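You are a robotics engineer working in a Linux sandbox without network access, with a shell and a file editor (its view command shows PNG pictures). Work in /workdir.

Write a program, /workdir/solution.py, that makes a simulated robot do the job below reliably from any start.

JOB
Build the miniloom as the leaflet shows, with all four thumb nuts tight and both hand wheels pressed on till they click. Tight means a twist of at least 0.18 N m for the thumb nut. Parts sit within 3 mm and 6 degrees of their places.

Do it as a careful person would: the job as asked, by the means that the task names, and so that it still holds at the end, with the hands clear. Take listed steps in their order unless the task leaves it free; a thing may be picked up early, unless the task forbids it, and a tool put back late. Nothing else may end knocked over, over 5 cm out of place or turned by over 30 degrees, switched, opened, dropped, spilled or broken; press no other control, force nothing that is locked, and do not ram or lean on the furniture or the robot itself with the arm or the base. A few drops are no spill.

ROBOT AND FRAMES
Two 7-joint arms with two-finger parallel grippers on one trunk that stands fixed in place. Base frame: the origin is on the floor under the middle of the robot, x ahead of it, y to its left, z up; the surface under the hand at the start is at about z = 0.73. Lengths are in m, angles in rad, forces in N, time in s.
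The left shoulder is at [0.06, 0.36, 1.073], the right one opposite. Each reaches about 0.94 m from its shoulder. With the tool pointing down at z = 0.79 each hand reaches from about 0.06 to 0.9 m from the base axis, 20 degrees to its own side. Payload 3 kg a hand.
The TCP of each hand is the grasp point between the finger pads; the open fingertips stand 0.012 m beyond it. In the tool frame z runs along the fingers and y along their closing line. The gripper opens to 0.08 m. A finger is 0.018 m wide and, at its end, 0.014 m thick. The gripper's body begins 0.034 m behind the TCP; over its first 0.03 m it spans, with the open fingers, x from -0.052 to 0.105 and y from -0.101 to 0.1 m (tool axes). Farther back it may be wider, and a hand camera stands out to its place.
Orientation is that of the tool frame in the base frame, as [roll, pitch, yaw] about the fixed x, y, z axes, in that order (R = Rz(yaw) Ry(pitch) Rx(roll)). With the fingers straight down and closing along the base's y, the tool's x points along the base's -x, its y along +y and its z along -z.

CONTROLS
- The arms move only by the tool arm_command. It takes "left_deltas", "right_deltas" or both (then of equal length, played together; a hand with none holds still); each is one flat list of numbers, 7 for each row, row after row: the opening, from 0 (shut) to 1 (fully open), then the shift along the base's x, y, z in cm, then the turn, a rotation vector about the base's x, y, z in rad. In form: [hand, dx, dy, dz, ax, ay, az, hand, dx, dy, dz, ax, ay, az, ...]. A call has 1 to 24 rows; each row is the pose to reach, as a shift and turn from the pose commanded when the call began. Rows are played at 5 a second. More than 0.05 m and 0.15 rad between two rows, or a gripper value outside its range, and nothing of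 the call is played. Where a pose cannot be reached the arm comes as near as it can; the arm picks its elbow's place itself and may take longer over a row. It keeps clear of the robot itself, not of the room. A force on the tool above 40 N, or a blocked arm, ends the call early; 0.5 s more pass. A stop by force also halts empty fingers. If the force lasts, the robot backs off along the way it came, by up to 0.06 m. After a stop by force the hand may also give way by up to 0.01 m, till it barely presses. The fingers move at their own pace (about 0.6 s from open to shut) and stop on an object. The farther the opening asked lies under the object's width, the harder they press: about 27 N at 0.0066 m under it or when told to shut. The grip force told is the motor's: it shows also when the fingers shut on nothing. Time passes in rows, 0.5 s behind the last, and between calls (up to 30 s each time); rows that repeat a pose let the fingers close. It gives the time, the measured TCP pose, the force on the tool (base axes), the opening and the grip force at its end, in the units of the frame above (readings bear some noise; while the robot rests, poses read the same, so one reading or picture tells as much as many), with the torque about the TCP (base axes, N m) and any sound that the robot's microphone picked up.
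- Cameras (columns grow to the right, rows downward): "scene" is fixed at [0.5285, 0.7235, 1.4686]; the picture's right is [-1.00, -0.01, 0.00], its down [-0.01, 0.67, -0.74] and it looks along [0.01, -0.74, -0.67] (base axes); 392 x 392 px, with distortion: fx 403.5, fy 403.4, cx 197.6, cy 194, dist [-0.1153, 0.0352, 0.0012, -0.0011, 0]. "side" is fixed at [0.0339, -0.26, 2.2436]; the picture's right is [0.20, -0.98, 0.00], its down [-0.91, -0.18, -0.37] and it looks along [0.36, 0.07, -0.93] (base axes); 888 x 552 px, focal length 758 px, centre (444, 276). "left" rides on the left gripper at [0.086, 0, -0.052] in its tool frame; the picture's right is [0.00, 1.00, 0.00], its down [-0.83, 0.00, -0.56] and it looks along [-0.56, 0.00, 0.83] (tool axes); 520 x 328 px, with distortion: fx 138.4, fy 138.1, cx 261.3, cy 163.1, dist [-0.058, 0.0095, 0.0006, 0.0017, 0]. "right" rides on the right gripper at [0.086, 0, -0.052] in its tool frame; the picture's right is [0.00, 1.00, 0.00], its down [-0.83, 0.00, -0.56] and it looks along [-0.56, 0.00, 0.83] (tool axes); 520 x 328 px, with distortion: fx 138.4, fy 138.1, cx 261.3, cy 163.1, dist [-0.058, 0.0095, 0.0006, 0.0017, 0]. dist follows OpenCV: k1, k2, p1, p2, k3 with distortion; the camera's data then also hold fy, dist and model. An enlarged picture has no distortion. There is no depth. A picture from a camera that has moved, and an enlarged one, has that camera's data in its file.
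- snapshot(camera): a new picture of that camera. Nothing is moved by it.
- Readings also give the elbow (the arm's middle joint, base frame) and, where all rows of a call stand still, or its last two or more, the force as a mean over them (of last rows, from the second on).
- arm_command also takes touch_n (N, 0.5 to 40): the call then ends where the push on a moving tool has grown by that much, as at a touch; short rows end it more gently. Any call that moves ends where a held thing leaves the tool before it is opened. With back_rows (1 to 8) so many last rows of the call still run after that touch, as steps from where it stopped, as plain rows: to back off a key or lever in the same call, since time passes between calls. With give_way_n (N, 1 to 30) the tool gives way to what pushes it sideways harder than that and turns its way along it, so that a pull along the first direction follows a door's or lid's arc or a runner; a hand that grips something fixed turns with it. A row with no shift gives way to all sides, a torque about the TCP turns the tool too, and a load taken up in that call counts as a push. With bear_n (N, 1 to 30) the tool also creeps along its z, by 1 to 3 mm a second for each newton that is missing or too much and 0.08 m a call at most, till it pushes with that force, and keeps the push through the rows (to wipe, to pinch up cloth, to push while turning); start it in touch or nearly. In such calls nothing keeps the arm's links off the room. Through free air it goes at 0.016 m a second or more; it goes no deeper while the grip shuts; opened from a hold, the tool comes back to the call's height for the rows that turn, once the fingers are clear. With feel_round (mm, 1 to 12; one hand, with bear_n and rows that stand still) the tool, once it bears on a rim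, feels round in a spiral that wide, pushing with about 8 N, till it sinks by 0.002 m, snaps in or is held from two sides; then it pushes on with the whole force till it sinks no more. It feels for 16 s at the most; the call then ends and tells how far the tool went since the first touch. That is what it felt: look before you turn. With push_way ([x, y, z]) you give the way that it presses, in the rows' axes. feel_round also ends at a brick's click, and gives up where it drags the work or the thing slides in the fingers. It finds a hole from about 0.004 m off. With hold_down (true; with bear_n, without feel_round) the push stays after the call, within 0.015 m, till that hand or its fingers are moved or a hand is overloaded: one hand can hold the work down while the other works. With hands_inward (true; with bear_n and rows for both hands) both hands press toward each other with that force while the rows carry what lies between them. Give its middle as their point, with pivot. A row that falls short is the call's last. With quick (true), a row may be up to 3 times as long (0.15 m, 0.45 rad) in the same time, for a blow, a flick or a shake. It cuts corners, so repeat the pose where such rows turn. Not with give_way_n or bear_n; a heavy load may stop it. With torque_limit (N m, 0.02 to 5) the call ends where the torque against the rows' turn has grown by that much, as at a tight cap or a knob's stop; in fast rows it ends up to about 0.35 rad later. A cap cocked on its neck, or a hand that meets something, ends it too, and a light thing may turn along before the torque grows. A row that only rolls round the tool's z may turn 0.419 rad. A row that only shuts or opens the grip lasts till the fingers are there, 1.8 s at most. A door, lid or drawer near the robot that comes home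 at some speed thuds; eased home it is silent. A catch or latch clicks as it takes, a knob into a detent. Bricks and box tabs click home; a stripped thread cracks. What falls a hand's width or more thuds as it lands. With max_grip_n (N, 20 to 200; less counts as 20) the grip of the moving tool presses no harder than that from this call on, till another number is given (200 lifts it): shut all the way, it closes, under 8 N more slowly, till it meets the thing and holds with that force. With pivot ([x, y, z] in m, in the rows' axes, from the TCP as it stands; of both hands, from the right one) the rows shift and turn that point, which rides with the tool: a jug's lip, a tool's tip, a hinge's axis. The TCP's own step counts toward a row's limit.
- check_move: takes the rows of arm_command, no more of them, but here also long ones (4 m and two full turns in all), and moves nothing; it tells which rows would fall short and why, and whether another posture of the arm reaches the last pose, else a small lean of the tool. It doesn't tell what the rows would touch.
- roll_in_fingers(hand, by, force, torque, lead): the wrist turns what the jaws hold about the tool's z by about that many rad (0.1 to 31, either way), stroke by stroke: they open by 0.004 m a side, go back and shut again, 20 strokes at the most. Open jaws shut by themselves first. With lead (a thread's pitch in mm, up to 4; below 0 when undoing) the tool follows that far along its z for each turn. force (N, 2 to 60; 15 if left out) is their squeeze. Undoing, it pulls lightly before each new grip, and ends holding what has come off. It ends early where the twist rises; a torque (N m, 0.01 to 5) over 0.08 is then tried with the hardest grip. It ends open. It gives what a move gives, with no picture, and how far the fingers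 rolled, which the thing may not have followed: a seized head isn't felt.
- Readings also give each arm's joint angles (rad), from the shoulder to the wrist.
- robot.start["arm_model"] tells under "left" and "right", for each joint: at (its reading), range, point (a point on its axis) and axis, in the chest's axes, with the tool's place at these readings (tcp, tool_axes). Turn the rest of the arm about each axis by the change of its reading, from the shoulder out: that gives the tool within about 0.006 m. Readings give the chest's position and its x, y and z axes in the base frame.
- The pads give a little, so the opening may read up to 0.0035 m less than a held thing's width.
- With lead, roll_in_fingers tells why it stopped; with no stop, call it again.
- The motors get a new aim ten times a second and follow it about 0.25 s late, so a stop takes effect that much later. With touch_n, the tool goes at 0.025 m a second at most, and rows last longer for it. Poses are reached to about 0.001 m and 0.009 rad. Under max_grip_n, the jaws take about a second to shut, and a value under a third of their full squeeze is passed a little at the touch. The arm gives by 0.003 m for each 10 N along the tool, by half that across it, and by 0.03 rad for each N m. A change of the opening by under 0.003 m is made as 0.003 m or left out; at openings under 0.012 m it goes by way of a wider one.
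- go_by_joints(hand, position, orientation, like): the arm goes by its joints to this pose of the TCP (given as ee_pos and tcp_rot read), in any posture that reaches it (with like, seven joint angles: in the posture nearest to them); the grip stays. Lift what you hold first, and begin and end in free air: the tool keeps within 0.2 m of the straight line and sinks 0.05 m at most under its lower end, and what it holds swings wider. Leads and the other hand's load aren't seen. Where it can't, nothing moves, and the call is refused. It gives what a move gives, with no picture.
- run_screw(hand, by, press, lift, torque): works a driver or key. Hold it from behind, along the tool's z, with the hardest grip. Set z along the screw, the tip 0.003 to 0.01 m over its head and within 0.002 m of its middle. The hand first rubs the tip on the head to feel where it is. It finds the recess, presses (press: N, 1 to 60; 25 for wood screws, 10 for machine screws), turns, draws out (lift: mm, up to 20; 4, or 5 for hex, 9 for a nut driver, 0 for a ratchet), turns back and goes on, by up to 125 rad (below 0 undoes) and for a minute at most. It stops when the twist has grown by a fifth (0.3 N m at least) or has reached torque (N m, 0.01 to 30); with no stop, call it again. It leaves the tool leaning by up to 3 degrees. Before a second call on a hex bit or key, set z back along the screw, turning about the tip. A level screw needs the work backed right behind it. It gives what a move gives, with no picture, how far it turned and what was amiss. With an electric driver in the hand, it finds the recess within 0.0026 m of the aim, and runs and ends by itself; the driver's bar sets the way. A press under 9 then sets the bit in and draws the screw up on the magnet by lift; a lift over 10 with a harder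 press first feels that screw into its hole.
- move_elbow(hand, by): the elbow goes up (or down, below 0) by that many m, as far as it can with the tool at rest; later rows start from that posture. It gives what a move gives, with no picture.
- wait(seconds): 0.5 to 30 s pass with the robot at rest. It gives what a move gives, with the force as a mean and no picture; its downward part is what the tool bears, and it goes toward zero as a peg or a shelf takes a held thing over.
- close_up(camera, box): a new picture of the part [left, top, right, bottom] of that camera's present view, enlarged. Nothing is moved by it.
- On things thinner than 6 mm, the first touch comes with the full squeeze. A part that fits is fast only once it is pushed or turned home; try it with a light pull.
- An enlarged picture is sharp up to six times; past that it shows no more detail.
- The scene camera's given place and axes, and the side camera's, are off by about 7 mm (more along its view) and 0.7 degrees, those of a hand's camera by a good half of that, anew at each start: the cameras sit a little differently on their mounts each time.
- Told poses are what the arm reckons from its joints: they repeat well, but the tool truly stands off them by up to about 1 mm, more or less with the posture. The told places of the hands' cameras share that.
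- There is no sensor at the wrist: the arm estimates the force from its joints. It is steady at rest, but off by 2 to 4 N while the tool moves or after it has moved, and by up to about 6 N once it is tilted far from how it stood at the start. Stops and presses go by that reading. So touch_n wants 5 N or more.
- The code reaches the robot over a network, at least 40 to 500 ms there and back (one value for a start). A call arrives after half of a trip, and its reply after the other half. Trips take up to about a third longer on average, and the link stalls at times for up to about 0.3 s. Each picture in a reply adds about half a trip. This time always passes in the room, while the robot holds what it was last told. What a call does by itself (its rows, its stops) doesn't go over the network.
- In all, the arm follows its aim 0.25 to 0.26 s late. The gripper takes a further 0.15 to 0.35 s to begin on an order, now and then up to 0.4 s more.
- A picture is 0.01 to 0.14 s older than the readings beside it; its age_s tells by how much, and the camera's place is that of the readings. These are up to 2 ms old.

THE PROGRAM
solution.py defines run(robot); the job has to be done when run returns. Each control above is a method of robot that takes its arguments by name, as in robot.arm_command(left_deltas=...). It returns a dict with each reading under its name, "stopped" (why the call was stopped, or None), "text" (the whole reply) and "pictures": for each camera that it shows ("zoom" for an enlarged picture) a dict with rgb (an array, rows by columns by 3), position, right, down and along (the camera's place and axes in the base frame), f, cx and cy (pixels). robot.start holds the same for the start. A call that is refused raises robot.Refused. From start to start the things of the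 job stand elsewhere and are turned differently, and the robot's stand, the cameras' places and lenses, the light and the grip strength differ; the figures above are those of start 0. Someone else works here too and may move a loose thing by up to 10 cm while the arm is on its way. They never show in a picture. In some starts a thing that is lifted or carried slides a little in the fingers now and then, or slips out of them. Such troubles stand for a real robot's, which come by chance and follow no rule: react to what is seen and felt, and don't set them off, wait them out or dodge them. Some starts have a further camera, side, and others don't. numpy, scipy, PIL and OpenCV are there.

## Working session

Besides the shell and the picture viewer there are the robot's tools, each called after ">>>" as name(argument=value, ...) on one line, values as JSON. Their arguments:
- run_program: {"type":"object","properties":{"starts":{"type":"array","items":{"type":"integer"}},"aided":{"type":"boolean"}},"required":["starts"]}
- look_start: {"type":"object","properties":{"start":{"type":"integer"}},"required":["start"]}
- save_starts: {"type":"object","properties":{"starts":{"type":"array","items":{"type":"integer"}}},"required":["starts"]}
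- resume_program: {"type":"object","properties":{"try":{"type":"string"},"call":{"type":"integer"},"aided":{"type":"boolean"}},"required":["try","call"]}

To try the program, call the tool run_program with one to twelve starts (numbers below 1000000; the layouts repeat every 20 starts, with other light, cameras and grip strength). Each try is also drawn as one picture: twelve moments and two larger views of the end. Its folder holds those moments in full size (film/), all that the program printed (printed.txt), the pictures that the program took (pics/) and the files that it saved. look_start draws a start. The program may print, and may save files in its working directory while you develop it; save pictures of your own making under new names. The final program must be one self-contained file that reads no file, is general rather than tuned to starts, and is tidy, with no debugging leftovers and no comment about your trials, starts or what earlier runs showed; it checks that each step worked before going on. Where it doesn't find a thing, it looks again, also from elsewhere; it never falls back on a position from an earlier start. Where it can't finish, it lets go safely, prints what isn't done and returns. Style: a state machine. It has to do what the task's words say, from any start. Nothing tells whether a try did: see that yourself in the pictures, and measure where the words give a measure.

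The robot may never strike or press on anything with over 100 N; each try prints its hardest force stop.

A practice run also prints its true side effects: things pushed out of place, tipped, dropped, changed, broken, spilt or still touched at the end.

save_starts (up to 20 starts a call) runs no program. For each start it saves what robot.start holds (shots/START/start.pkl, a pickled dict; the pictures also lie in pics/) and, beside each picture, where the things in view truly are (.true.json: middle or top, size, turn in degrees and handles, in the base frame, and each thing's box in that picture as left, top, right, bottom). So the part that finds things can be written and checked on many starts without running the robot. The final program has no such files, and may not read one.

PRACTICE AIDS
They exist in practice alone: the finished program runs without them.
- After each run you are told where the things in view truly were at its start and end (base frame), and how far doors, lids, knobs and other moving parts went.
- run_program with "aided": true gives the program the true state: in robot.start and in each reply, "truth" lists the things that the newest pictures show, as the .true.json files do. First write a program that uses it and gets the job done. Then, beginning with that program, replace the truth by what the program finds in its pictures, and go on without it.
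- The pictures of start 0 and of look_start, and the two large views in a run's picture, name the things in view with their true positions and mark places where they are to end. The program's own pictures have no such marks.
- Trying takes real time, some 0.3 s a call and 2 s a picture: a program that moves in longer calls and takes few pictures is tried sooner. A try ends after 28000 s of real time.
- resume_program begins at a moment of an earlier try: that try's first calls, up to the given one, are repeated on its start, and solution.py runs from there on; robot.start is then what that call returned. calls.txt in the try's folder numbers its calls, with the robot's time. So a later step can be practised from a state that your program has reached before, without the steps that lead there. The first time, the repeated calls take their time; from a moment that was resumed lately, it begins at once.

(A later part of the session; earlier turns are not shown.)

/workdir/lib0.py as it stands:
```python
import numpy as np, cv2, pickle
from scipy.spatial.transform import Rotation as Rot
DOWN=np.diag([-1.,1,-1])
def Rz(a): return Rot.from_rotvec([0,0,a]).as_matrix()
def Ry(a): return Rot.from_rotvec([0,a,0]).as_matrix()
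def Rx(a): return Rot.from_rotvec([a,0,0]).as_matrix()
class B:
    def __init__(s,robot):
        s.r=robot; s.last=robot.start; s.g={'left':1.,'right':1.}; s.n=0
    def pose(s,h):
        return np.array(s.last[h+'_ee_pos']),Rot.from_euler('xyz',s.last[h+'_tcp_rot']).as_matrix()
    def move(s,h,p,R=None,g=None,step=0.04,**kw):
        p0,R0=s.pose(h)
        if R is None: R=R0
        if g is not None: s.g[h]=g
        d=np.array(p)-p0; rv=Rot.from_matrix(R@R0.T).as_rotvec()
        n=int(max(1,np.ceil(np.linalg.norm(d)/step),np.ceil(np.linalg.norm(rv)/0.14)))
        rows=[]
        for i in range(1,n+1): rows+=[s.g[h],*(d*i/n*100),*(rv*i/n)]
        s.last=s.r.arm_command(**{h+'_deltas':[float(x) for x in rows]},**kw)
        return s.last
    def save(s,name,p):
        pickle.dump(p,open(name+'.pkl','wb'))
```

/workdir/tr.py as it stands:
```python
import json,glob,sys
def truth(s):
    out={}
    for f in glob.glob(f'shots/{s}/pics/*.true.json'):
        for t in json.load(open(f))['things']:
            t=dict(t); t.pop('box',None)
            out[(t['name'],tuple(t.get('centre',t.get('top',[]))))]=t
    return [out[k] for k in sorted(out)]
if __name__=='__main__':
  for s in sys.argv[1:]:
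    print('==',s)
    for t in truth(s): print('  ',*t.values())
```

```bash
cd /workdir; ls runs/003_start0 runs/003_start0/*/; head -c 6000 runs/003_start0/printed.txt; cat runs/003_start0/calls.txt | cut -c1-200
```

```text
runs/003_start0:
calls.txt
film
film.png
pics
printed.txt
solution.py

runs/003_start0/film/:
00_0s.png
01_0s.png
02_0s.png
03_5s.png
04_5s.png
05_5s.png
06_5s.png
07_5s.png
08_5s.png
09_6s.png
10_6s.png
11_6s.png

runs/003_start0/pics/:
000_left.json
000_left.png
000_right.json
000_right.png
000_scene.json
000_scene.png
000_side.json
000_side.png
003_right.json
003_right.png
004_zoom.json
004_zoom.png
005_zoom.json
005_zoom.png
006_zoom.json
006_zoom.png
007_zoom.json
007_zoom.png
008_zoom.json
008_zoom.png
009_zoom.json
009_zoom.png
010_zoom.json
010_zoom.png
011_zoom.json
011_zoom.png
time_s: 2.0
left_ee_pos: [0.4995, 0.3504, 1.0494]
left_tcp_rot: [-3.14, 0.002, 3.14]
left_force: [2.0, -1.2, -1.8]
left_wrist_torque: [0.19, 0.24, -0.01]
left_grip_width: 0.0801
left_gripper_force: 0.1
left_joint angles: [0.072, -0.3, -0.049, 2.456, -0.014, 0.984, 0.031]
left_elbow: [0.0451, 0.3651, 1.399]
right_ee_pos: [0.4435, -0.2601, 1.0123]
right_tcp_rot: [-3.141, -0.001, 3.142]
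right_force: [-1.8, -1.8, -1.5]
right_wrist_torque: [0.32, -0.17, 0.14]
right_grip_width: 0.0801
right_gripper_force: 0.2
right_joint angles: [0.162, -0.386, 0.093, 2.634, 0.045, 0.894, 0.218]
right_elbow: [0.0172, -0.359, 1.3969]
left joints allow a turn about the tool's z of: [3.84, -2.094]
chest position: [0.0001, -0.0002, 1.0728]
chest axes: [[1.0, 0.0001, -0.0001], [-0.0001, 1.0, 0.0], [0.0001, 0.0, 1.0]]
dict_keys(['stopped', 'text', 'time_s', 'left_ee_pos', 'left_tcp_rot', 'left_force', 'left_wrist_torque', 'left_grip_width', 'left_gripper_force', 'left_joint angles', 'left_elbow', 'right_ee_pos', 'right_tcp_rot', 'right_force', 'right_wrist_torque', 'right_grip_width', 'right_gripper_force', 'right_joint angles', 'right_elbow', "left joints allow a turn about the tool's z of", 'chest position', 'chest axes', 'truth', 'pictures']) dict_keys([])
time_s: 4.2
left_ee_pos: [0.4994, 0.3501, 1.0501]
left_tcp_rot: [-3.141, 0.0, -3.141]
left_force: [0.4, 0.4, -2.2]
left_wrist_torque: [-0.04, 0.0, -0.06]
left_grip_width: 0.0801
left_gripper_force: 0.1
left_joint angles: [0.072, -0.298, -0.047, 2.452, -0.017, 0.988, 0.035]
left_elbow: [0.0461, 0.3649, 1.3989]
right_ee_pos: [0.7198, -0.1347, 0.9808]
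right_tcp_rot: [-3.14, 0.597, -3.138]
right_force: [-0.8, -1.4, -0.5]
right_wrist_torque: [0.27, -0.31, 0.14]
right_grip_width: 0.0801
right_gripper_force: 0.1
right_joint angles: [0.274, 0.38, 0.03, 1.976, -0.707, 0.272, 0.93]
right_elbow: [0.2462, -0.3049, 1.336]
right joints allow a turn about the tool's z of: [2.443, -4.887]
chest position: [-0.0002, -0.0001, 1.0728]
chest axes: [[1.0, 0.0, 0.0002], [0.0, 1.0, 0.0], [-0.0002, 0.0, 1.0]]
taken dict_keys(['stopped', 'text', 'taken', 'truth', 'pictures'])
1.53 times; it has an f, cx and cy of its own
{'position': array([ 0.6191, -0.1356,  0.9747]), 'right': array([-3.8e-03,  1.0e+00, -8.0e-04]), 'down': array([0.3659, 0.0022, 0.9307]), 'along': array([ 0.9307,  0.0032, -0.3659]), 'f': 212.0, 'cx': 263.3, 'cy': 203.5, 'age_s': 0.041, 'rgb': (327, 520, 3)}
4.41 times; it has an f, cx and cy of its own
{'position': array([ 0.6189, -0.1356,  0.9747]), 'right': array([-4.e-03,  1.e+00, -6.e-04]), 'down': array([0.3654, 0.002 , 0.9309]), 'along': array([ 0.9309,  0.0035, -0.3654]), 'f': 610.1, 'cx': 427.4, 'cy': 429.7, 'age_s': 0.041, 'rgb': (327, 520, 3)}
4.44 times; it has an f, cx and cy of its own
{'position': array([ 0.6192, -0.1358,  0.9744]), 'right': array([-4.1e-03,  1.0e+00, -4.0e-04]), 'down': array([0.365 , 0.0018, 0.931 ]), 'along': array([ 0.931 ,  0.0037, -0.365 ]), 'f': 614.6, 'cx': 104.9, 'cy': 430.5, 'age_s': 0.032, 'rgb': (327, 520, 3)}
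4.57 times; it has an f, cx and cy of its own
{'position': array([ 0.6191, -0.1358,  0.9743]), 'right': array([-4.1e-03,  1.0e+00, -3.0e-04]), 'down': array([0.3648, 0.0017, 0.9311]), 'along': array([ 0.9311,  0.0038, -0.3648]), 'f': 632.3, 'cx': 429.9, 'cy': 107.7, 'age_s': 0.029, 'rgb': (327, 520, 3)}
4.59 times; it has an f, cx and cy of its own
{'position': array([ 0.6191, -0.1358,  0.9743]), 'right': array([-4.2e-03,  1.0e+00, -2.0e-04]), 'down': array([0.3647, 0.0017, 0.9311]), 'along': array([ 0.9311,  0.0038, -0.3647]), 'f': 635.5, 'cx': 102.6, 'cy': 107.8, 'age_s': 0.019, 'rgb': (327, 520, 3)}
0.92 times; it has an f, cx and cy of its own
{'position': array([ 0.6191, -0.1358,  0.9743]), 'right': array([-4.2e-03,  1.0e+00, -2.0e-04]), 'down': array([0.3647, 0.0017, 0.9312]), 'along': array([ 0.9311,  0.0038, -0.3647]), 'f': 127.7, 'cx': 263.5, 'cy': 163.0, 'age_s': 0.019, 'rgb': (327, 520, 3)}
1.82 times; it has an f, cx and cy of its own
{'position': array([ 0.6191, -0.1358,  0.9743]), 'right': array([-4.2e-03,  1.0e+00, -2.0e-04]), 'down': array([0.3647, 0.0016, 0.9312]), 'along': array([ 0.9312,  0.0038, -0.3647]), 'f': 251.8, 'cx': 326.8, 'cy': 227.1, 'age_s': 0.039, 'rgb': (327, 520, 3)}
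3.07 times; it has an f, cx and cy of its own
{'position': array([ 0.0339, -0.26  ,  2.2436]), 'right': array([ 0.1984, -0.9801,  0.    ]), 'down': array([-0.9107, -0.1844, -0.3695]), 'along': array([ 0.3622,  0.0733, -0.9292]), 'f': 2325.5, 'cx': 210.9, 'cy': 754.4, 'age_s': 0.029, 'rgb': (552, 888, 3)}
time_s: 6.2
left_ee_pos: [0.4997, 0.3499, 1.05]
left_tcp_rot: [-3.141, 0.0, -3.141]
left_force: [0.2, 0.3, -2.3]
left_mean force: [0.14, 0.2, -2.6]
left_wrist_torque: [-0.1, -0.06, -0.14]
left_grip_width: 0.0801
left_gripper_force: 0.1
left_joint angles: [0.072, -0.298, -0.047, 2.452, -0.016, 0.988, 0.035]
left_elbow: [0.0461, 0.3649, 1.3989]
right_ee_pos: [0.72, -0.135, 0.9803]
right_tcp_rot: [-3.142, 0.599, -3.138]
right_force: [0.0, -1.7, -1.3]
right_mean force: [0.06, -1.71, -1.34]
right_wrist_torque: [0.35, -0.14, 0.17]
right_grip_width: 0.0801
right_gripper_force: 0.0
right_joint angles: [0.276, 0.38, 0.024, 1.977, -0.712, 0.267, 0.934]
right_elbow: [0.2462, -0.3049, 1.336]
chest position: [0.0, -0.0001, 1.0728]
chest axes: [[1.0, 0.0, 0.0], [0.0, 1.0, 0.0], [0.0, 0.0, 1.0]]
1 2.0 s arm_command
2 4.2 s arm_command
3 4.2 s snapshot
4 4.3 s close_up
5 4.4 s close_up
6 4.5 s close_up
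7 4.7 s close_up
8 4.8 s close_up
9 4.8 s close_up
10 5.0 s close_up
11 5.1 s close_up
12 6.2 s wait
```

View /workdir/runs/003_start0/film.png

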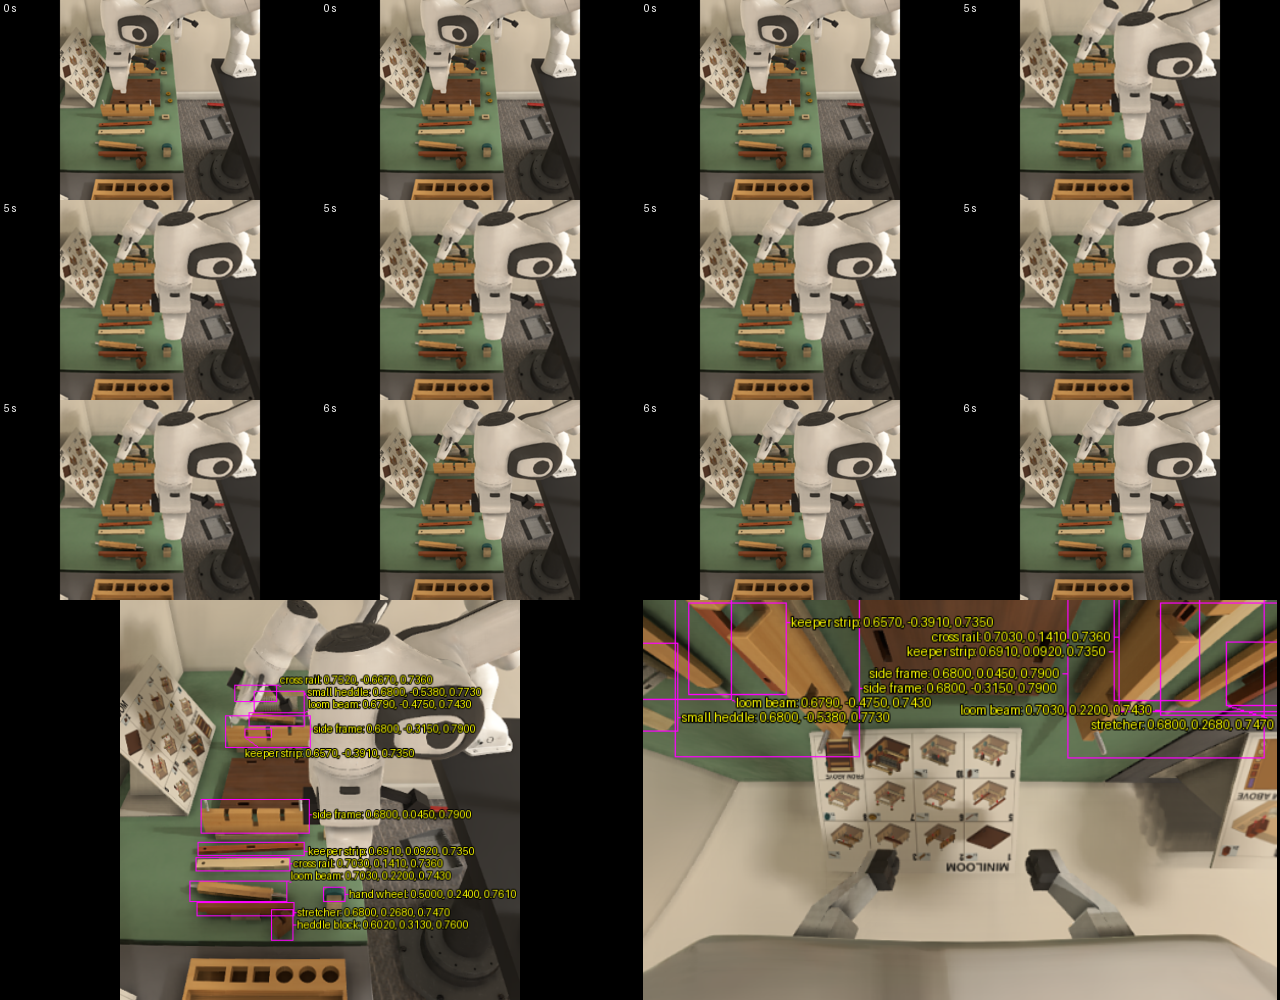

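```bash
cd /workdir; cat lib0.py > solution.py; cat >> solution.py <<'E'
def run(robot):
    b=B(robot)
    r=b.move('left',[0.5,0.35,1.05])
    r=b.move('right',[0.72,-0.135,0.98],Ry(-0.6)@DOWN)
    robot.wait(seconds=0.5)
    for y in (98,135,168):
        for x in (132,175,218):
            r=robot.close_up(camera='right',box=[x,y,x+92,y+50]); print(r['text'])
E
```

```text
(no output)
```

>>> run_program(starts=[0])

```text
start 0: the program ran to its end; ended at 6 s after 12 calls; force stops 0; side effects: none; picture: runs/004_start0/film.png
truly, at the start (base frame, m): side frame middle [0.68, 0.045, 0.79], turned -90.0 degrees; keeper strip middle [0.691, 0.092, 0.735], turned -87.0 degrees; cross rail middle [0.703, 0.141, 0.736], turned 1.0 degrees; loom beam middle [0.703, 0.22, 0.743], turned -97.0 degrees; heddle block middle [0.602, 0.313, 0.76], turned -46.0 degrees; side frame middle [0.68, -0.315, 0.79], turned -90.0 degrees; keeper strip middle [0.657, -0.391, 0.735], turned 79.0 degrees; cross rail middle [0.752, -0.667, 0.736], turned 151.0 degrees; loom beam middle [0.679, -0.475, 0.743], turned -101.0 degrees; heddle block middle [0.505, -0.469, 0.76], turned 53.0 degrees; stretcher middle [0.68, 0.268, 0.747], turned 0.0 degrees; small heddle middle [0.68, -0.538, 0.773], turned 0.0 degrees; thumb nut middle [0.473, -0.066, 0.736], turned -161.0 degrees; thumb nut middle [0.481, -0.122, 0.736], turned -179.0 degrees; hand wheel middle [0.5, 0.24, 0.761], turned 90.0 degrees; thumb nut middle [0.498, -0.61, 0.736], turned -148.0 degrees
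truly, at the end (base frame, m): side frame middle [0.68, 0.045, 0.79], turned -90.0 degrees; keeper strip middle [0.691, 0.092, 0.735], turned -87.0 degrees; cross rail middle [0.703, 0.141, 0.736], turned 1.0 degrees; loom beam middle [0.703, 0.22, 0.743], turned -97.0 degrees; heddle block middle [0.602, 0.313, 0.76], turned -46.0 degrees; side frame middle [0.68, -0.315, 0.79], turned -90.0 degrees; keeper strip middle [0.657, -0.391, 0.735], turned 79.0 degrees; cross rail middle [0.752, -0.667, 0.736], turned 151.0 degrees; loom beam middle [0.679, -0.475, 0.743], turned -101.0 degrees; heddle block middle [0.505, -0.469, 0.76], turned 53.0 degrees; stretcher middle [0.68, 0.268, 0.747], turned 0.0 degrees; small heddle middle [0.68, -0.538, 0.773], turned 0.0 degrees; thumb nut middle [0.473, -0.066, 0.736], turned -161.0 degrees; thumb nut middle [0.481, -0.122, 0.736], turned -179.0 degrees; hand wheel middle [0.5, 0.24, 0.761], turned 90.0 degrees; thumb nut middle [0.498, -0.61, 0.736], turned -148.0 degrees
5.17 times; it has an f, cx and cy of its own
5.44 times; it has an f, cx and cy of its own
5.55 times; it has an f, cx and cy of its own
5.24 times; it has an f, cx and cy of its own
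5.50 times; it has an f, cx and cy of its own
5.60 times; it has an f, cx and cy of its own
5.20 times; it has an f, cx and cy of its own
5.47 times; it has an f, cx and cy of its own
5.57 times; it has an f, cx and cy of its own
```

```bash
cd /workdir; python3 - <<'E'
import cv2,json,glob,numpy as np
F=1300
W,H=1750,1250
acc=np.zeros((H,W,3));ws=np.zeros((H,W,1))
for f in sorted(glob.glob('runs/004_start0/pics/*zoom.png')):
    im=cv2.imread(f);j=json.load(open(f[:-3]+'json'))
    s=F/j['f']
    M=np.array([[s,0,1230-s*j['cx']],[0,s,610-s*j['cy']]])
    acc+=cv2.warpAffine(im.astype(np.float32),M,(W,H),flags=cv2.INTER_CUBIC)
    ws+=cv2.warpAffine(np.ones(im.shape[:2],np.float32),M,(W,H),flags=cv2.INTER_CUBIC)[...,None]
o=np.clip(acc/np.maximum(ws,1e-3)*1.25,0,255).astype(np.uint8)[::-1,::-1]
cv2.imwrite('pics/leaflet.png',o)
E
```

```text
(no output)
```

View /workdir/pics/leaflet.png

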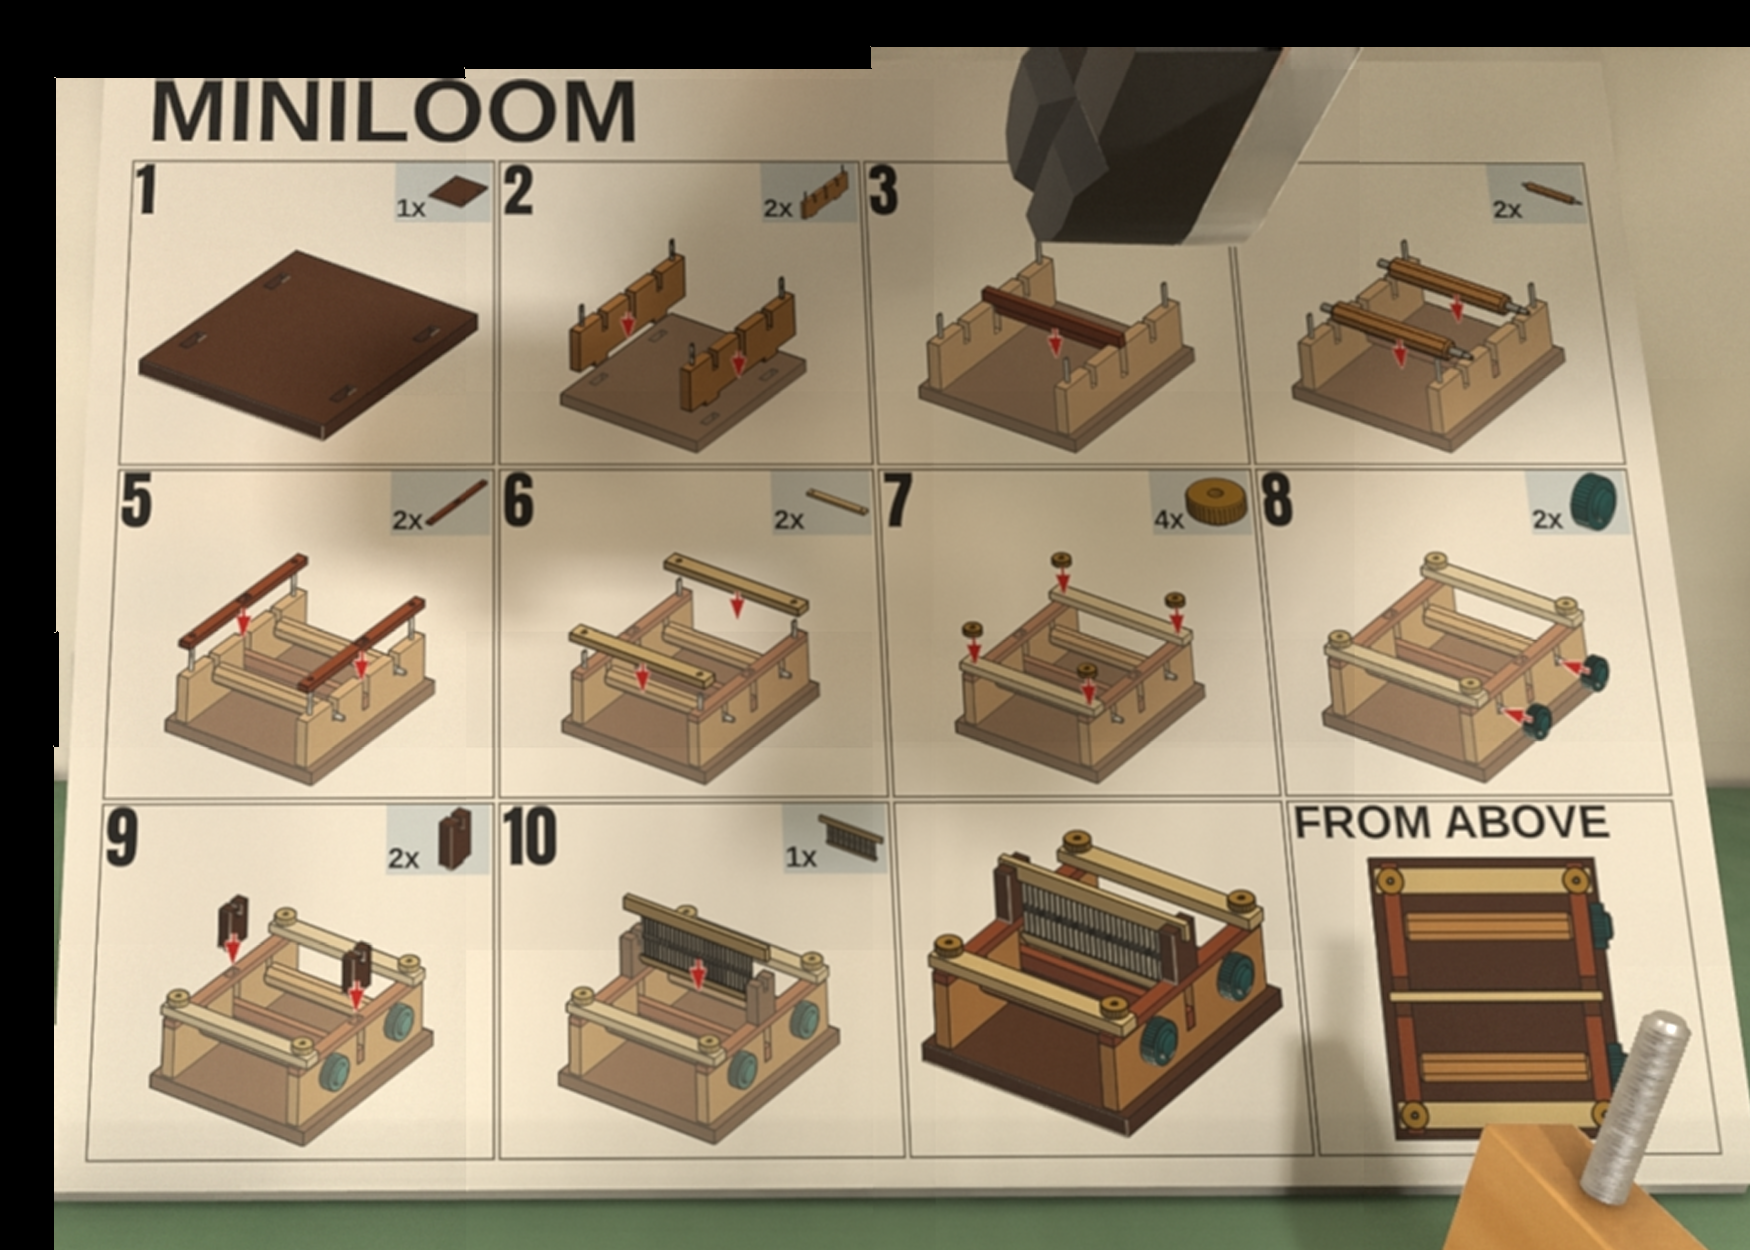

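```bash
cd /workdir
cat >> lib0.py <<'E'
    def look(s,h,P,half,name=None):
        p,R=s.pose(h)
        c=p+R@np.array([0.086,0,-0.052])
        A=np.array([R@np.array(v) for v in ([0,1,0],[-0.8265,0,-0.563],[-0.563,0,0.8265])])
        q=A@(np.array(P)-c); x,y=q[:2]/q[2]; r2=x*x+y*y; k=1-0.058*r2+0.0095*r2*r2
        u,v=261.3+138.4*x*k,163.1+138.1*y*k
        w=max(43,138.4*half/q[2]); hh=w*0.62
        u=np.clip(u,w,520-w); v=np.clip(v,hh,328-hh)
        r=s.r.close_up(camera=h,box=[int(u-w),int(v-hh),int(u+w),int(v+hh)])
        return r['pictures']['zoom']
E
cat lib0.py > solution.py; cat >> solution.py <<'E'
def run(robot):
    b=B(robot)
    def view(h,tcp,R,targets):
        r=b.move(h,tcp,R); b.last=robot.wait(seconds=0.5)
        print(h,tcp,r['stopped'],b.pose(h)[0])
        for P,half in targets: b.look(h,P,half)
    b.move('right',[0.45,-0.45,1.05])
    view('left',[0.52,0.25,0.87],DOWN,[([0.5,0.24,0.755],0.05),([0.602,0.313,0.76],0.06),([0.68,0.24,0.745],0.16)])
    view('left',[0.52,0.05,0.90],DOWN,[([0.49,0.04,0.74],0.05),([0.5,0.24,0.755],0.05),([0.477,-0.09,0.74],0.05),([0.62,0.045,0.79],0.14)])
    view('left',[0.55,0.36,0.90],DOWN,[([0.5,0.24,0.755],0.05),([0.602,0.313,0.76],0.06)])
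    view('left',[0.68,0.20,0.92],Rz(-1.57)@DOWN,[([0.68,0.045,0.79],0.15),([0.70,0.22,0.745],0.13),([0.69,0.12,0.74],0.14)])
    view('left',[0.68,0.36,0.90],Rz(-1.57)@DOWN,[([0.68,0.268,0.745],0.13)])
    b.move('left',[0.45,0.45,1.05],DOWN)
    view('right',[0.52,-0.42,0.9],DOWN,[([0.5,-0.51,0.755],0.06),([0.49,-0.31,0.74],0.05)])
    view('right',[0.52,-0.6,0.9],DOWN,[([0.5,-0.51,0.755],0.06)])
    view('right',[0.68,-0.45,0.93],Rz(-1.57)@DOWN,[([0.68,-0.538,0.77],0.13),([0.68,-0.475,0.745],0.13)])
    view('right',[0.68,-0.17,0.93],Rz(-1.57)@DOWN,[([0.68,-0.315,0.79],0.15)])
    view('right',[0.68,-0.17,0.83],Rz(-1.57)@DOWN,[([0.68,-0.315,0.79],0.15)])
    view('right',[0.72,-0.135,0.98],DOWN,[([0.68,-0.135,0.745],0.25)])
E
```

```text
(no output)
```

>>> run_program(starts=[0], aided=true)

```text
start 0: the program ran to its end; ended at 43 s after 45 calls; force stops 0; side effects: none; picture: runs/005_start0/film.png
truly, at the start (base frame, m): side frame middle [0.68, 0.045, 0.79], turned -90.0 degrees; keeper strip middle [0.691, 0.092, 0.735], turned -87.0 degrees; cross rail middle [0.703, 0.141, 0.736], turned 1.0 degrees; loom beam middle [0.703, 0.22, 0.743], turned -97.0 degrees; heddle block middle [0.602, 0.313, 0.76], turned -46.0 degrees; side frame middle [0.68, -0.315, 0.79], turned -90.0 degrees; keeper strip middle [0.657, -0.391, 0.735], turned 79.0 degrees; cross rail middle [0.752, -0.667, 0.736], turned 151.0 degrees; loom beam middle [0.679, -0.475, 0.743], turned -101.0 degrees; heddle block middle [0.505, -0.469, 0.76], turned 53.0 degrees; stretcher middle [0.68, 0.268, 0.747], turned 0.0 degrees; small heddle middle [0.68, -0.538, 0.773], turned 0.0 degrees; thumb nut middle [0.473, -0.066, 0.736], turned -161.0 degrees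; thumb nut middle [0.481, -0.122, 0.736], turned -179.0 degrees; hand wheel middle [0.5, 0.24, 0.761], turned 90.0 degrees; thumb nut middle [0.498, -0.61, 0.736], turned -148.0 degrees
truly, at the end (base frame, m): side frame middle [0.68, 0.045, 0.79], turned -90.0 degrees; keeper strip middle [0.691, 0.092, 0.735], turned -87.0 degrees; cross rail middle [0.703, 0.141, 0.736], turned 1.0 degrees; loom beam middle [0.703, 0.22, 0.743], turned -97.0 degrees; heddle block middle [0.602, 0.313, 0.76], turned -46.0 degrees; side frame middle [0.68, -0.315, 0.79], turned -90.0 degrees; keeper strip middle [0.657, -0.391, 0.735], turned 79.0 degrees; cross rail middle [0.752, -0.667, 0.736], turned 151.0 degrees; loom beam middle [0.679, -0.475, 0.743], turned -101.0 degrees; heddle block middle [0.505, -0.469, 0.76], turned 53.0 degrees; stretcher middle [0.68, 0.268, 0.747], turned 0.0 degrees; small heddle middle [0.68, -0.538, 0.773], turned 0.0 degrees; thumb nut middle [0.473, -0.066, 0.736], turned -161.0 degrees; thumb nut middle [0.481, -0.122, 0.736], turned -179.0 degrees; hand wheel middle [0.5, 0.24, 0.761], turned 90.0 degrees; thumb nut middle [0.498, -0.61, 0.736], turned -148.0 degrees
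left [0.52, 0.25, 0.87] None [0.5194 0.25   0.8699]
left [0.52, 0.05, 0.9] None [0.5203 0.0509 0.8997]
left [0.55, 0.36, 0.9] None [0.5504 0.3582 0.9002]
left [0.68, 0.2, 0.92] None [0.6796 0.2011 0.9201]
left [0.68, 0.36, 0.9] None [0.6798 0.3603 0.8999]
right [0.52, -0.42, 0.9] None [ 0.52   -0.4202  0.9002]
right [0.52, -0.6, 0.9] None [ 0.5199 -0.5998  0.9004]
right [0.68, -0.45, 0.93] None [ 0.6799 -0.4498  0.93  ]
right [0.68, -0.17, 0.93] None [ 0.6798 -0.1702  0.93  ]
right [0.68, -0.17, 0.83] None [ 0.6801 -0.1706  0.8302]
right [0.72, -0.135, 0.98] None [ 0.72   -0.1341  0.9799]
```

```bash
cd /workdir; cat > mont.py <<'E'
import cv2,sys,numpy as np,os
def mont(fs,out,cols=3,w=520,h=328):
    ims=[]
    for f in fs:
        im=cv2.imread(f) if isinstance(f,str) else f
        s=min(w/im.shape[1],h/im.shape[0])
        if abs(s-1)>0.01: im=cv2.resize(im,None,fx=s,fy=s,interpolation=cv2.INTER_AREA if s<1 else cv2.INTER_CUBIC)
        c=np.zeros((h,w,3),np.uint8); c[:im.shape[0],:im.shape[1]]=im[:h,:w]
        if isinstance(f,str): cv2.putText(c,os.path.basename(f)[:-4],(3,14),0,0.5,(0,255,255),1)
        ims.append(c)
    while len(ims)%cols: ims.append(np.zeros((h,w,3),np.uint8))
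    cv2.imwrite(out,np.vstack([np.hstack(ims[i:i+cols]) for i in range(0,len(ims),cols)]))
if __name__=='__main__':
    mont(sys.argv[3:],sys.argv[1],int(sys.argv[2]))
E
F=($(ls runs/005_start0/pics/*zoom.png)); python3 mont.py pics/m1.png 3 ${F[@]:0:12};  python3 mont.py pics/m2.png 3 ${F[@]:12:12}
```

```text
(no output)
```

View /workdir/pics/m1.png

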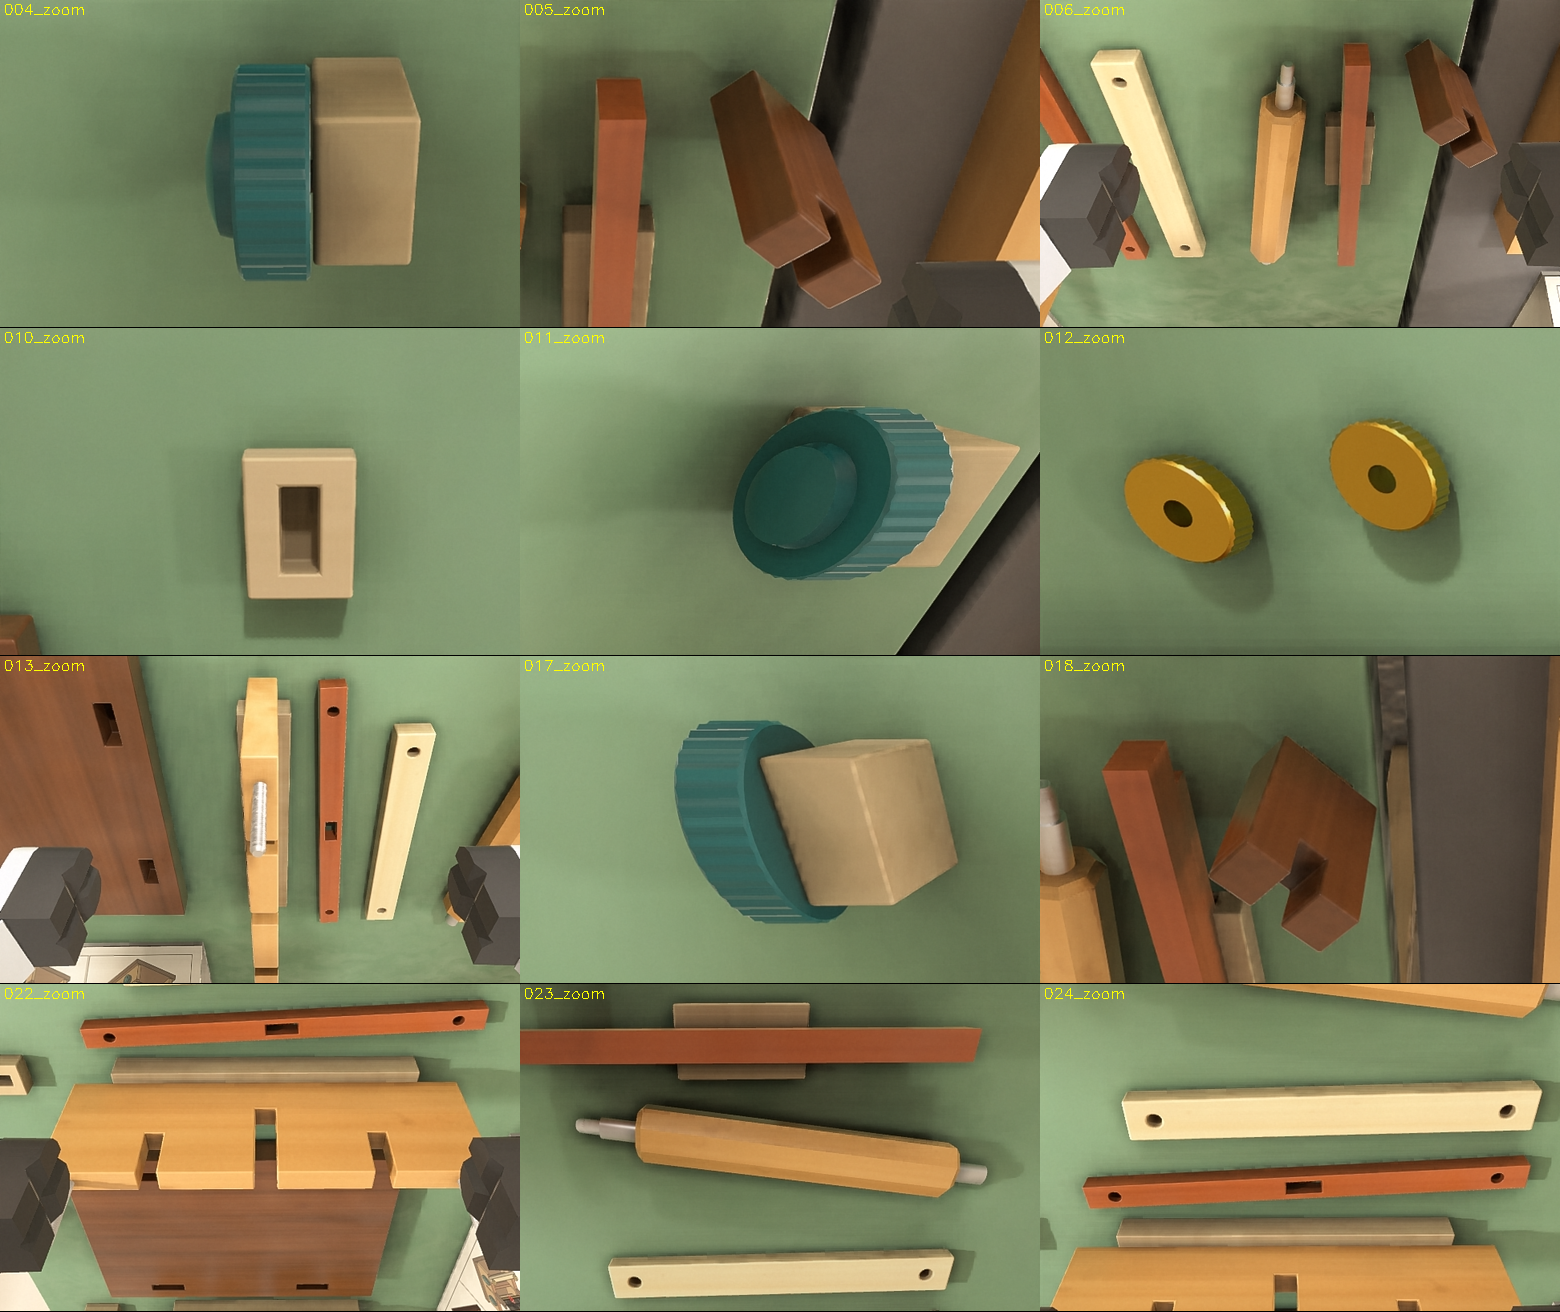

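View /workdir/pics/m2.png

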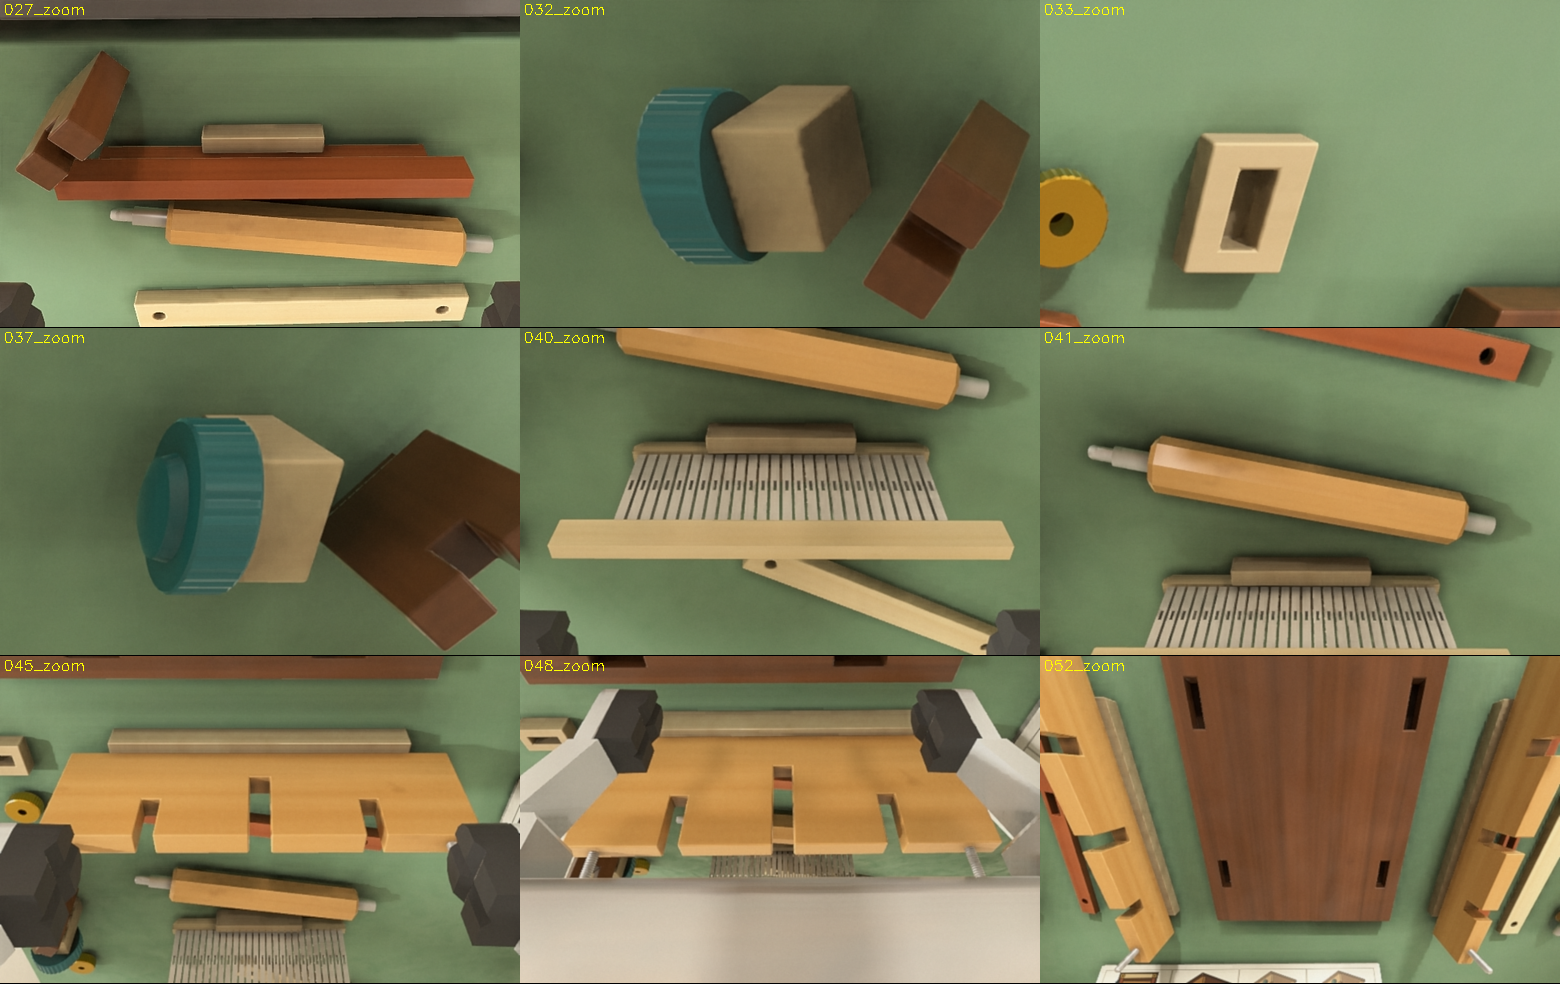

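```bash
cd /workdir; cat > lay.py <<'E'
from tr import truth
import numpy as np,cv2
from mont import mont
ims=[]
for s in range(20):
    T=truth(s)
    sf=[t for t in T if t['name']=='side frame']
    c=np.mean([t['centre'] for t in sf],0)
    print(s,np.round(c,3),[t['yaw'] for t in sf],len(T),'|',' '.join(f"{t['name'].split()[-1][:4]}({t['centre'][0]-c[0]:.3f},{t['centre'][1]-c[1]:.3f},{t['centre'][2]:.3f},{t['yaw']:.0f},{t['tilt']})" for t in T if t['name'] in('stretcher','small heddle','hand wheel','loom beam')), [(t['name'],t['tilt']) for t in T if t['tilt'] not in (0,) and t['name'] not in ('loom beam','hand wheel')])
    im=np.full((260,520,3),255,np.uint8)
    def px(x,y): return (260-(y-c[1])*400,130-(x-c[0])*400)
    def rect(cx,cy,sx,sy,yaw,col):
        a=np.radians(yaw);u=np.array([np.cos(a),np.sin(a)]);v=np.array([-u[1],u[0]])
        P=[px(*(np.array([cx,cy])+i*u*sx/2+j*v*sy/2)) for i,j in((1,1),(1,-1),(-1,-1),(-1,1))]
        cv2.fillPoly(im,[np.int32(np.array(P)*16)],col,cv2.LINE_AA,4)
    rect(c[0],c[1],0.28,0.22,0,(200,200,200))
    C={'side frame':(50,150,220),'keeper strip':(40,60,200),'cross rail':(120,210,210),'loom beam':(0,120,255),'heddle block':(0,0,0),'stretcher':(0,0,130),'small heddle':(130,130,130),'thumb nut':(0,200,0),'hand wheel':(150,120,0)}
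    for t in T:
        sz=t['size']; 
        if t['tilt']==90: sz=[sz[0],sz[2]]
        if t['name']=='hand wheel': sz=[0.02,0.042]
        rect(*t['centre'][:2],sz[0],sz[1],t['yaw'],C[t['name']])
    cv2.putText(im,f'{s} {c[0]:.2f} {c[1]:.3f}',(3,14),0,0.5,(0,0,0),1); cv2.rectangle(im,(0,0),(519,259),(0,0,0))
    ims.append(im)
mont(ims,'pics/lay.png',3,520,260)
E
python3 lay.py
```

```text
0 [ 0.68  -0.135  0.79 ] [-90.0, -90.0] 16 | whee(-0.180,0.375,0.761,90,90) beam(-0.001,-0.340,0.743,-101,90) beam(0.023,0.355,0.743,-97,90) hedd(0.000,-0.403,0.773,0,0) stre(0.000,0.403,0.747,0,0) []
1 [ 0.63  -0.035  0.79 ] [-90.0, -90.0] 16 | whee(-0.180,0.375,0.761,90,90) beam(0.028,-0.325,0.743,-75,90) beam(0.050,0.340,0.743,-90,90) hedd(0.000,-0.403,0.773,0,0) stre(0.000,0.403,0.747,0,0) []
2 [ 0.53  -0.135  0.79 ] [-90.0, -90.0] 16 | whee(-0.180,0.375,0.761,90,90) beam(-0.030,0.352,0.743,-88,90) beam(-0.006,-0.345,0.743,-90,90) hedd(0.000,-0.403,0.773,0,0) stre(0.000,0.403,0.747,0,0) []
3 [0.43  0.065 0.79 ] [-90.0, -90.0] 16 | whee(-0.180,0.375,0.761,90,90) beam(0.094,-0.352,0.743,-90,90) beam(0.094,0.353,0.743,-87,90) hedd(0.000,-0.403,0.773,0,0) stre(0.000,0.403,0.747,0,0) []
4 [ 0.58  -0.035  0.79 ] [-90.0, -90.0] 16 | whee(-0.180,0.375,0.761,90,90) beam(-0.028,0.355,0.743,-95,90) beam(0.023,-0.355,0.743,-85,90) hedd(0.000,-0.403,0.773,0,0) stre(0.000,0.403,0.747,0,0) []
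5 [ 0.68  -0.085  0.79 ] [-90.0, -90.0] 16 | whee(-0.180,0.375,0.761,90,90) beam(-0.033,-0.339,0.743,-91,90) beam(0.009,0.351,0.743,-92,90) hedd(0.000,-0.403,0.773,0,0) stre(-0.039,0.433,0.745,-2,0) []
6 [ 0.58  -0.035  0.79 ] [-90.0, -90.0] 16 | whee(-0.180,0.375,0.761,90,90) beam(-0.048,-0.320,0.743,-95,90) beam(0.046,0.345,0.743,-95,90) hedd(0.000,-0.403,0.773,0,0) stre(0.000,0.403,0.747,0,0) []
7 [ 0.43  -0.035  0.79 ] [-90.0, -90.0] 16 | whee(-0.180,0.375,0.761,90,90) beam(0.008,-0.350,0.743,-91,90) beam(0.039,0.362,0.743,-78,90) hedd(0.000,-0.403,0.773,0,0) stre(0.043,0.429,0.745,2,0) []
8 [ 0.58  -0.085  0.79 ] [-90.0, -90.0] 16 | whee(-0.180,0.375,0.761,90,90) beam(0.016,0.342,0.743,-84,90) beam(0.032,-0.351,0.743,-86,90) hedd(0.000,-0.403,0.773,0,0) stre(0.000,0.403,0.747,0,0) []
9 [ 0.58  -0.085  0.79 ] [-90.0, -90.0] 16 | whee(-0.180,0.375,0.761,90,90) beam(-0.105,-0.327,0.743,-90,90) beam(0.056,0.350,0.743,-92,90) hedd(0.000,-0.403,0.773,0,0) stre(0.000,0.403,0.747,0,0) []
10 [ 0.58  -0.035  0.79 ] [-90.0, -90.0] 16 | whee(-0.180,0.375,0.761,90,90) beam(-0.028,0.349,0.743,-88,90) beam(-0.003,-0.236,0.743,-94,90) hedd(0.000,-0.403,0.773,0,0) stre(0.000,0.403,0.747,0,0) []
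11 [ 0.68  -0.085  0.79 ] [-90.0, -90.0] 16 | whee(-0.180,0.375,0.761,90,90) beam(-0.055,-0.315,0.743,-90,90) beam(0.012,0.352,0.743,-88,90) hedd(0.000,-0.403,0.773,0,0) stre(-0.061,0.444,0.745,-159,0) []
12 [ 0.58  -0.085  0.79 ] [-90.0, -90.0] 16 | whee(-0.180,0.375,0.761,90,90) beam(-0.008,-0.346,0.743,-92,90) beam(0.022,0.345,0.743,-86,90) hedd(0.000,-0.403,0.773,0,0) stre(0.000,0.403,0.747,0,0) []
13 [ 0.58  -0.035  0.79 ] [-90.0, -90.0] 16 | whee(-0.180,0.375,0.761,90,90) beam(-0.015,-0.349,0.743,-91,90) beam(0.063,0.339,0.743,-95,90) hedd(0.000,-0.403,0.773,0,0) stre(-0.012,0.459,0.745,-164,0) []
14 [ 0.58  -0.085  0.79 ] [-90.0, -90.0] 16 | whee(-0.180,0.375,0.761,90,90) beam(-0.034,0.355,0.743,-100,90) beam(-0.004,-0.352,0.743,-90,90) hedd(0.000,-0.403,0.773,0,0) stre(-0.085,0.422,0.745,4,0) []
15 [0.48  0.015 0.79 ] [-90.0, -90.0] 16 | whee(-0.180,0.375,0.761,90,90) beam(-0.028,0.354,0.743,-83,90) beam(-0.004,-0.347,0.743,-89,90) hedd(0.000,-0.403,0.773,0,0) stre(0.016,0.446,0.745,-177,0) []
16 [ 0.63  -0.085  0.79 ] [-90.0, -90.0] 16 | whee(-0.180,0.375,0.761,90,90) beam(0.029,0.354,0.743,-92,90) beam(0.102,-0.310,0.743,-77,90) hedd(0.000,-0.403,0.773,0,0) stre(0.000,0.403,0.747,0,0) []
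17 [ 0.58  -0.035  0.79 ] [-90.0, -90.0] 16 | whee(-0.180,0.375,0.761,90,90) beam(-0.012,-0.359,0.743,-84,90) beam(0.105,0.317,0.743,-88,90) hedd(0.000,-0.403,0.773,0,0) stre(-0.022,0.446,0.745,-20,0) []
18 [ 0.68  -0.035  0.79 ] [-90.0, -90.0] 16 | whee(-0.180,0.375,0.761,90,90) beam(-0.063,0.296,0.743,-84,90) beam(-0.021,-0.331,0.743,-92,90) hedd(0.000,-0.403,0.773,0,0) stre(0.019,0.447,0.745,-5,0) []
19 [ 0.63  -0.035  0.79 ] [-90.0, -90.0] 16 | whee(-0.180,0.375,0.761,90,90) beam(-0.011,-0.342,0.743,-83,90) beam(0.030,0.351,0.743,-93,90) hedd(0.000,-0.403,0.773,0,0) stre(-0.028,0.444,0.745,18,0) []
```

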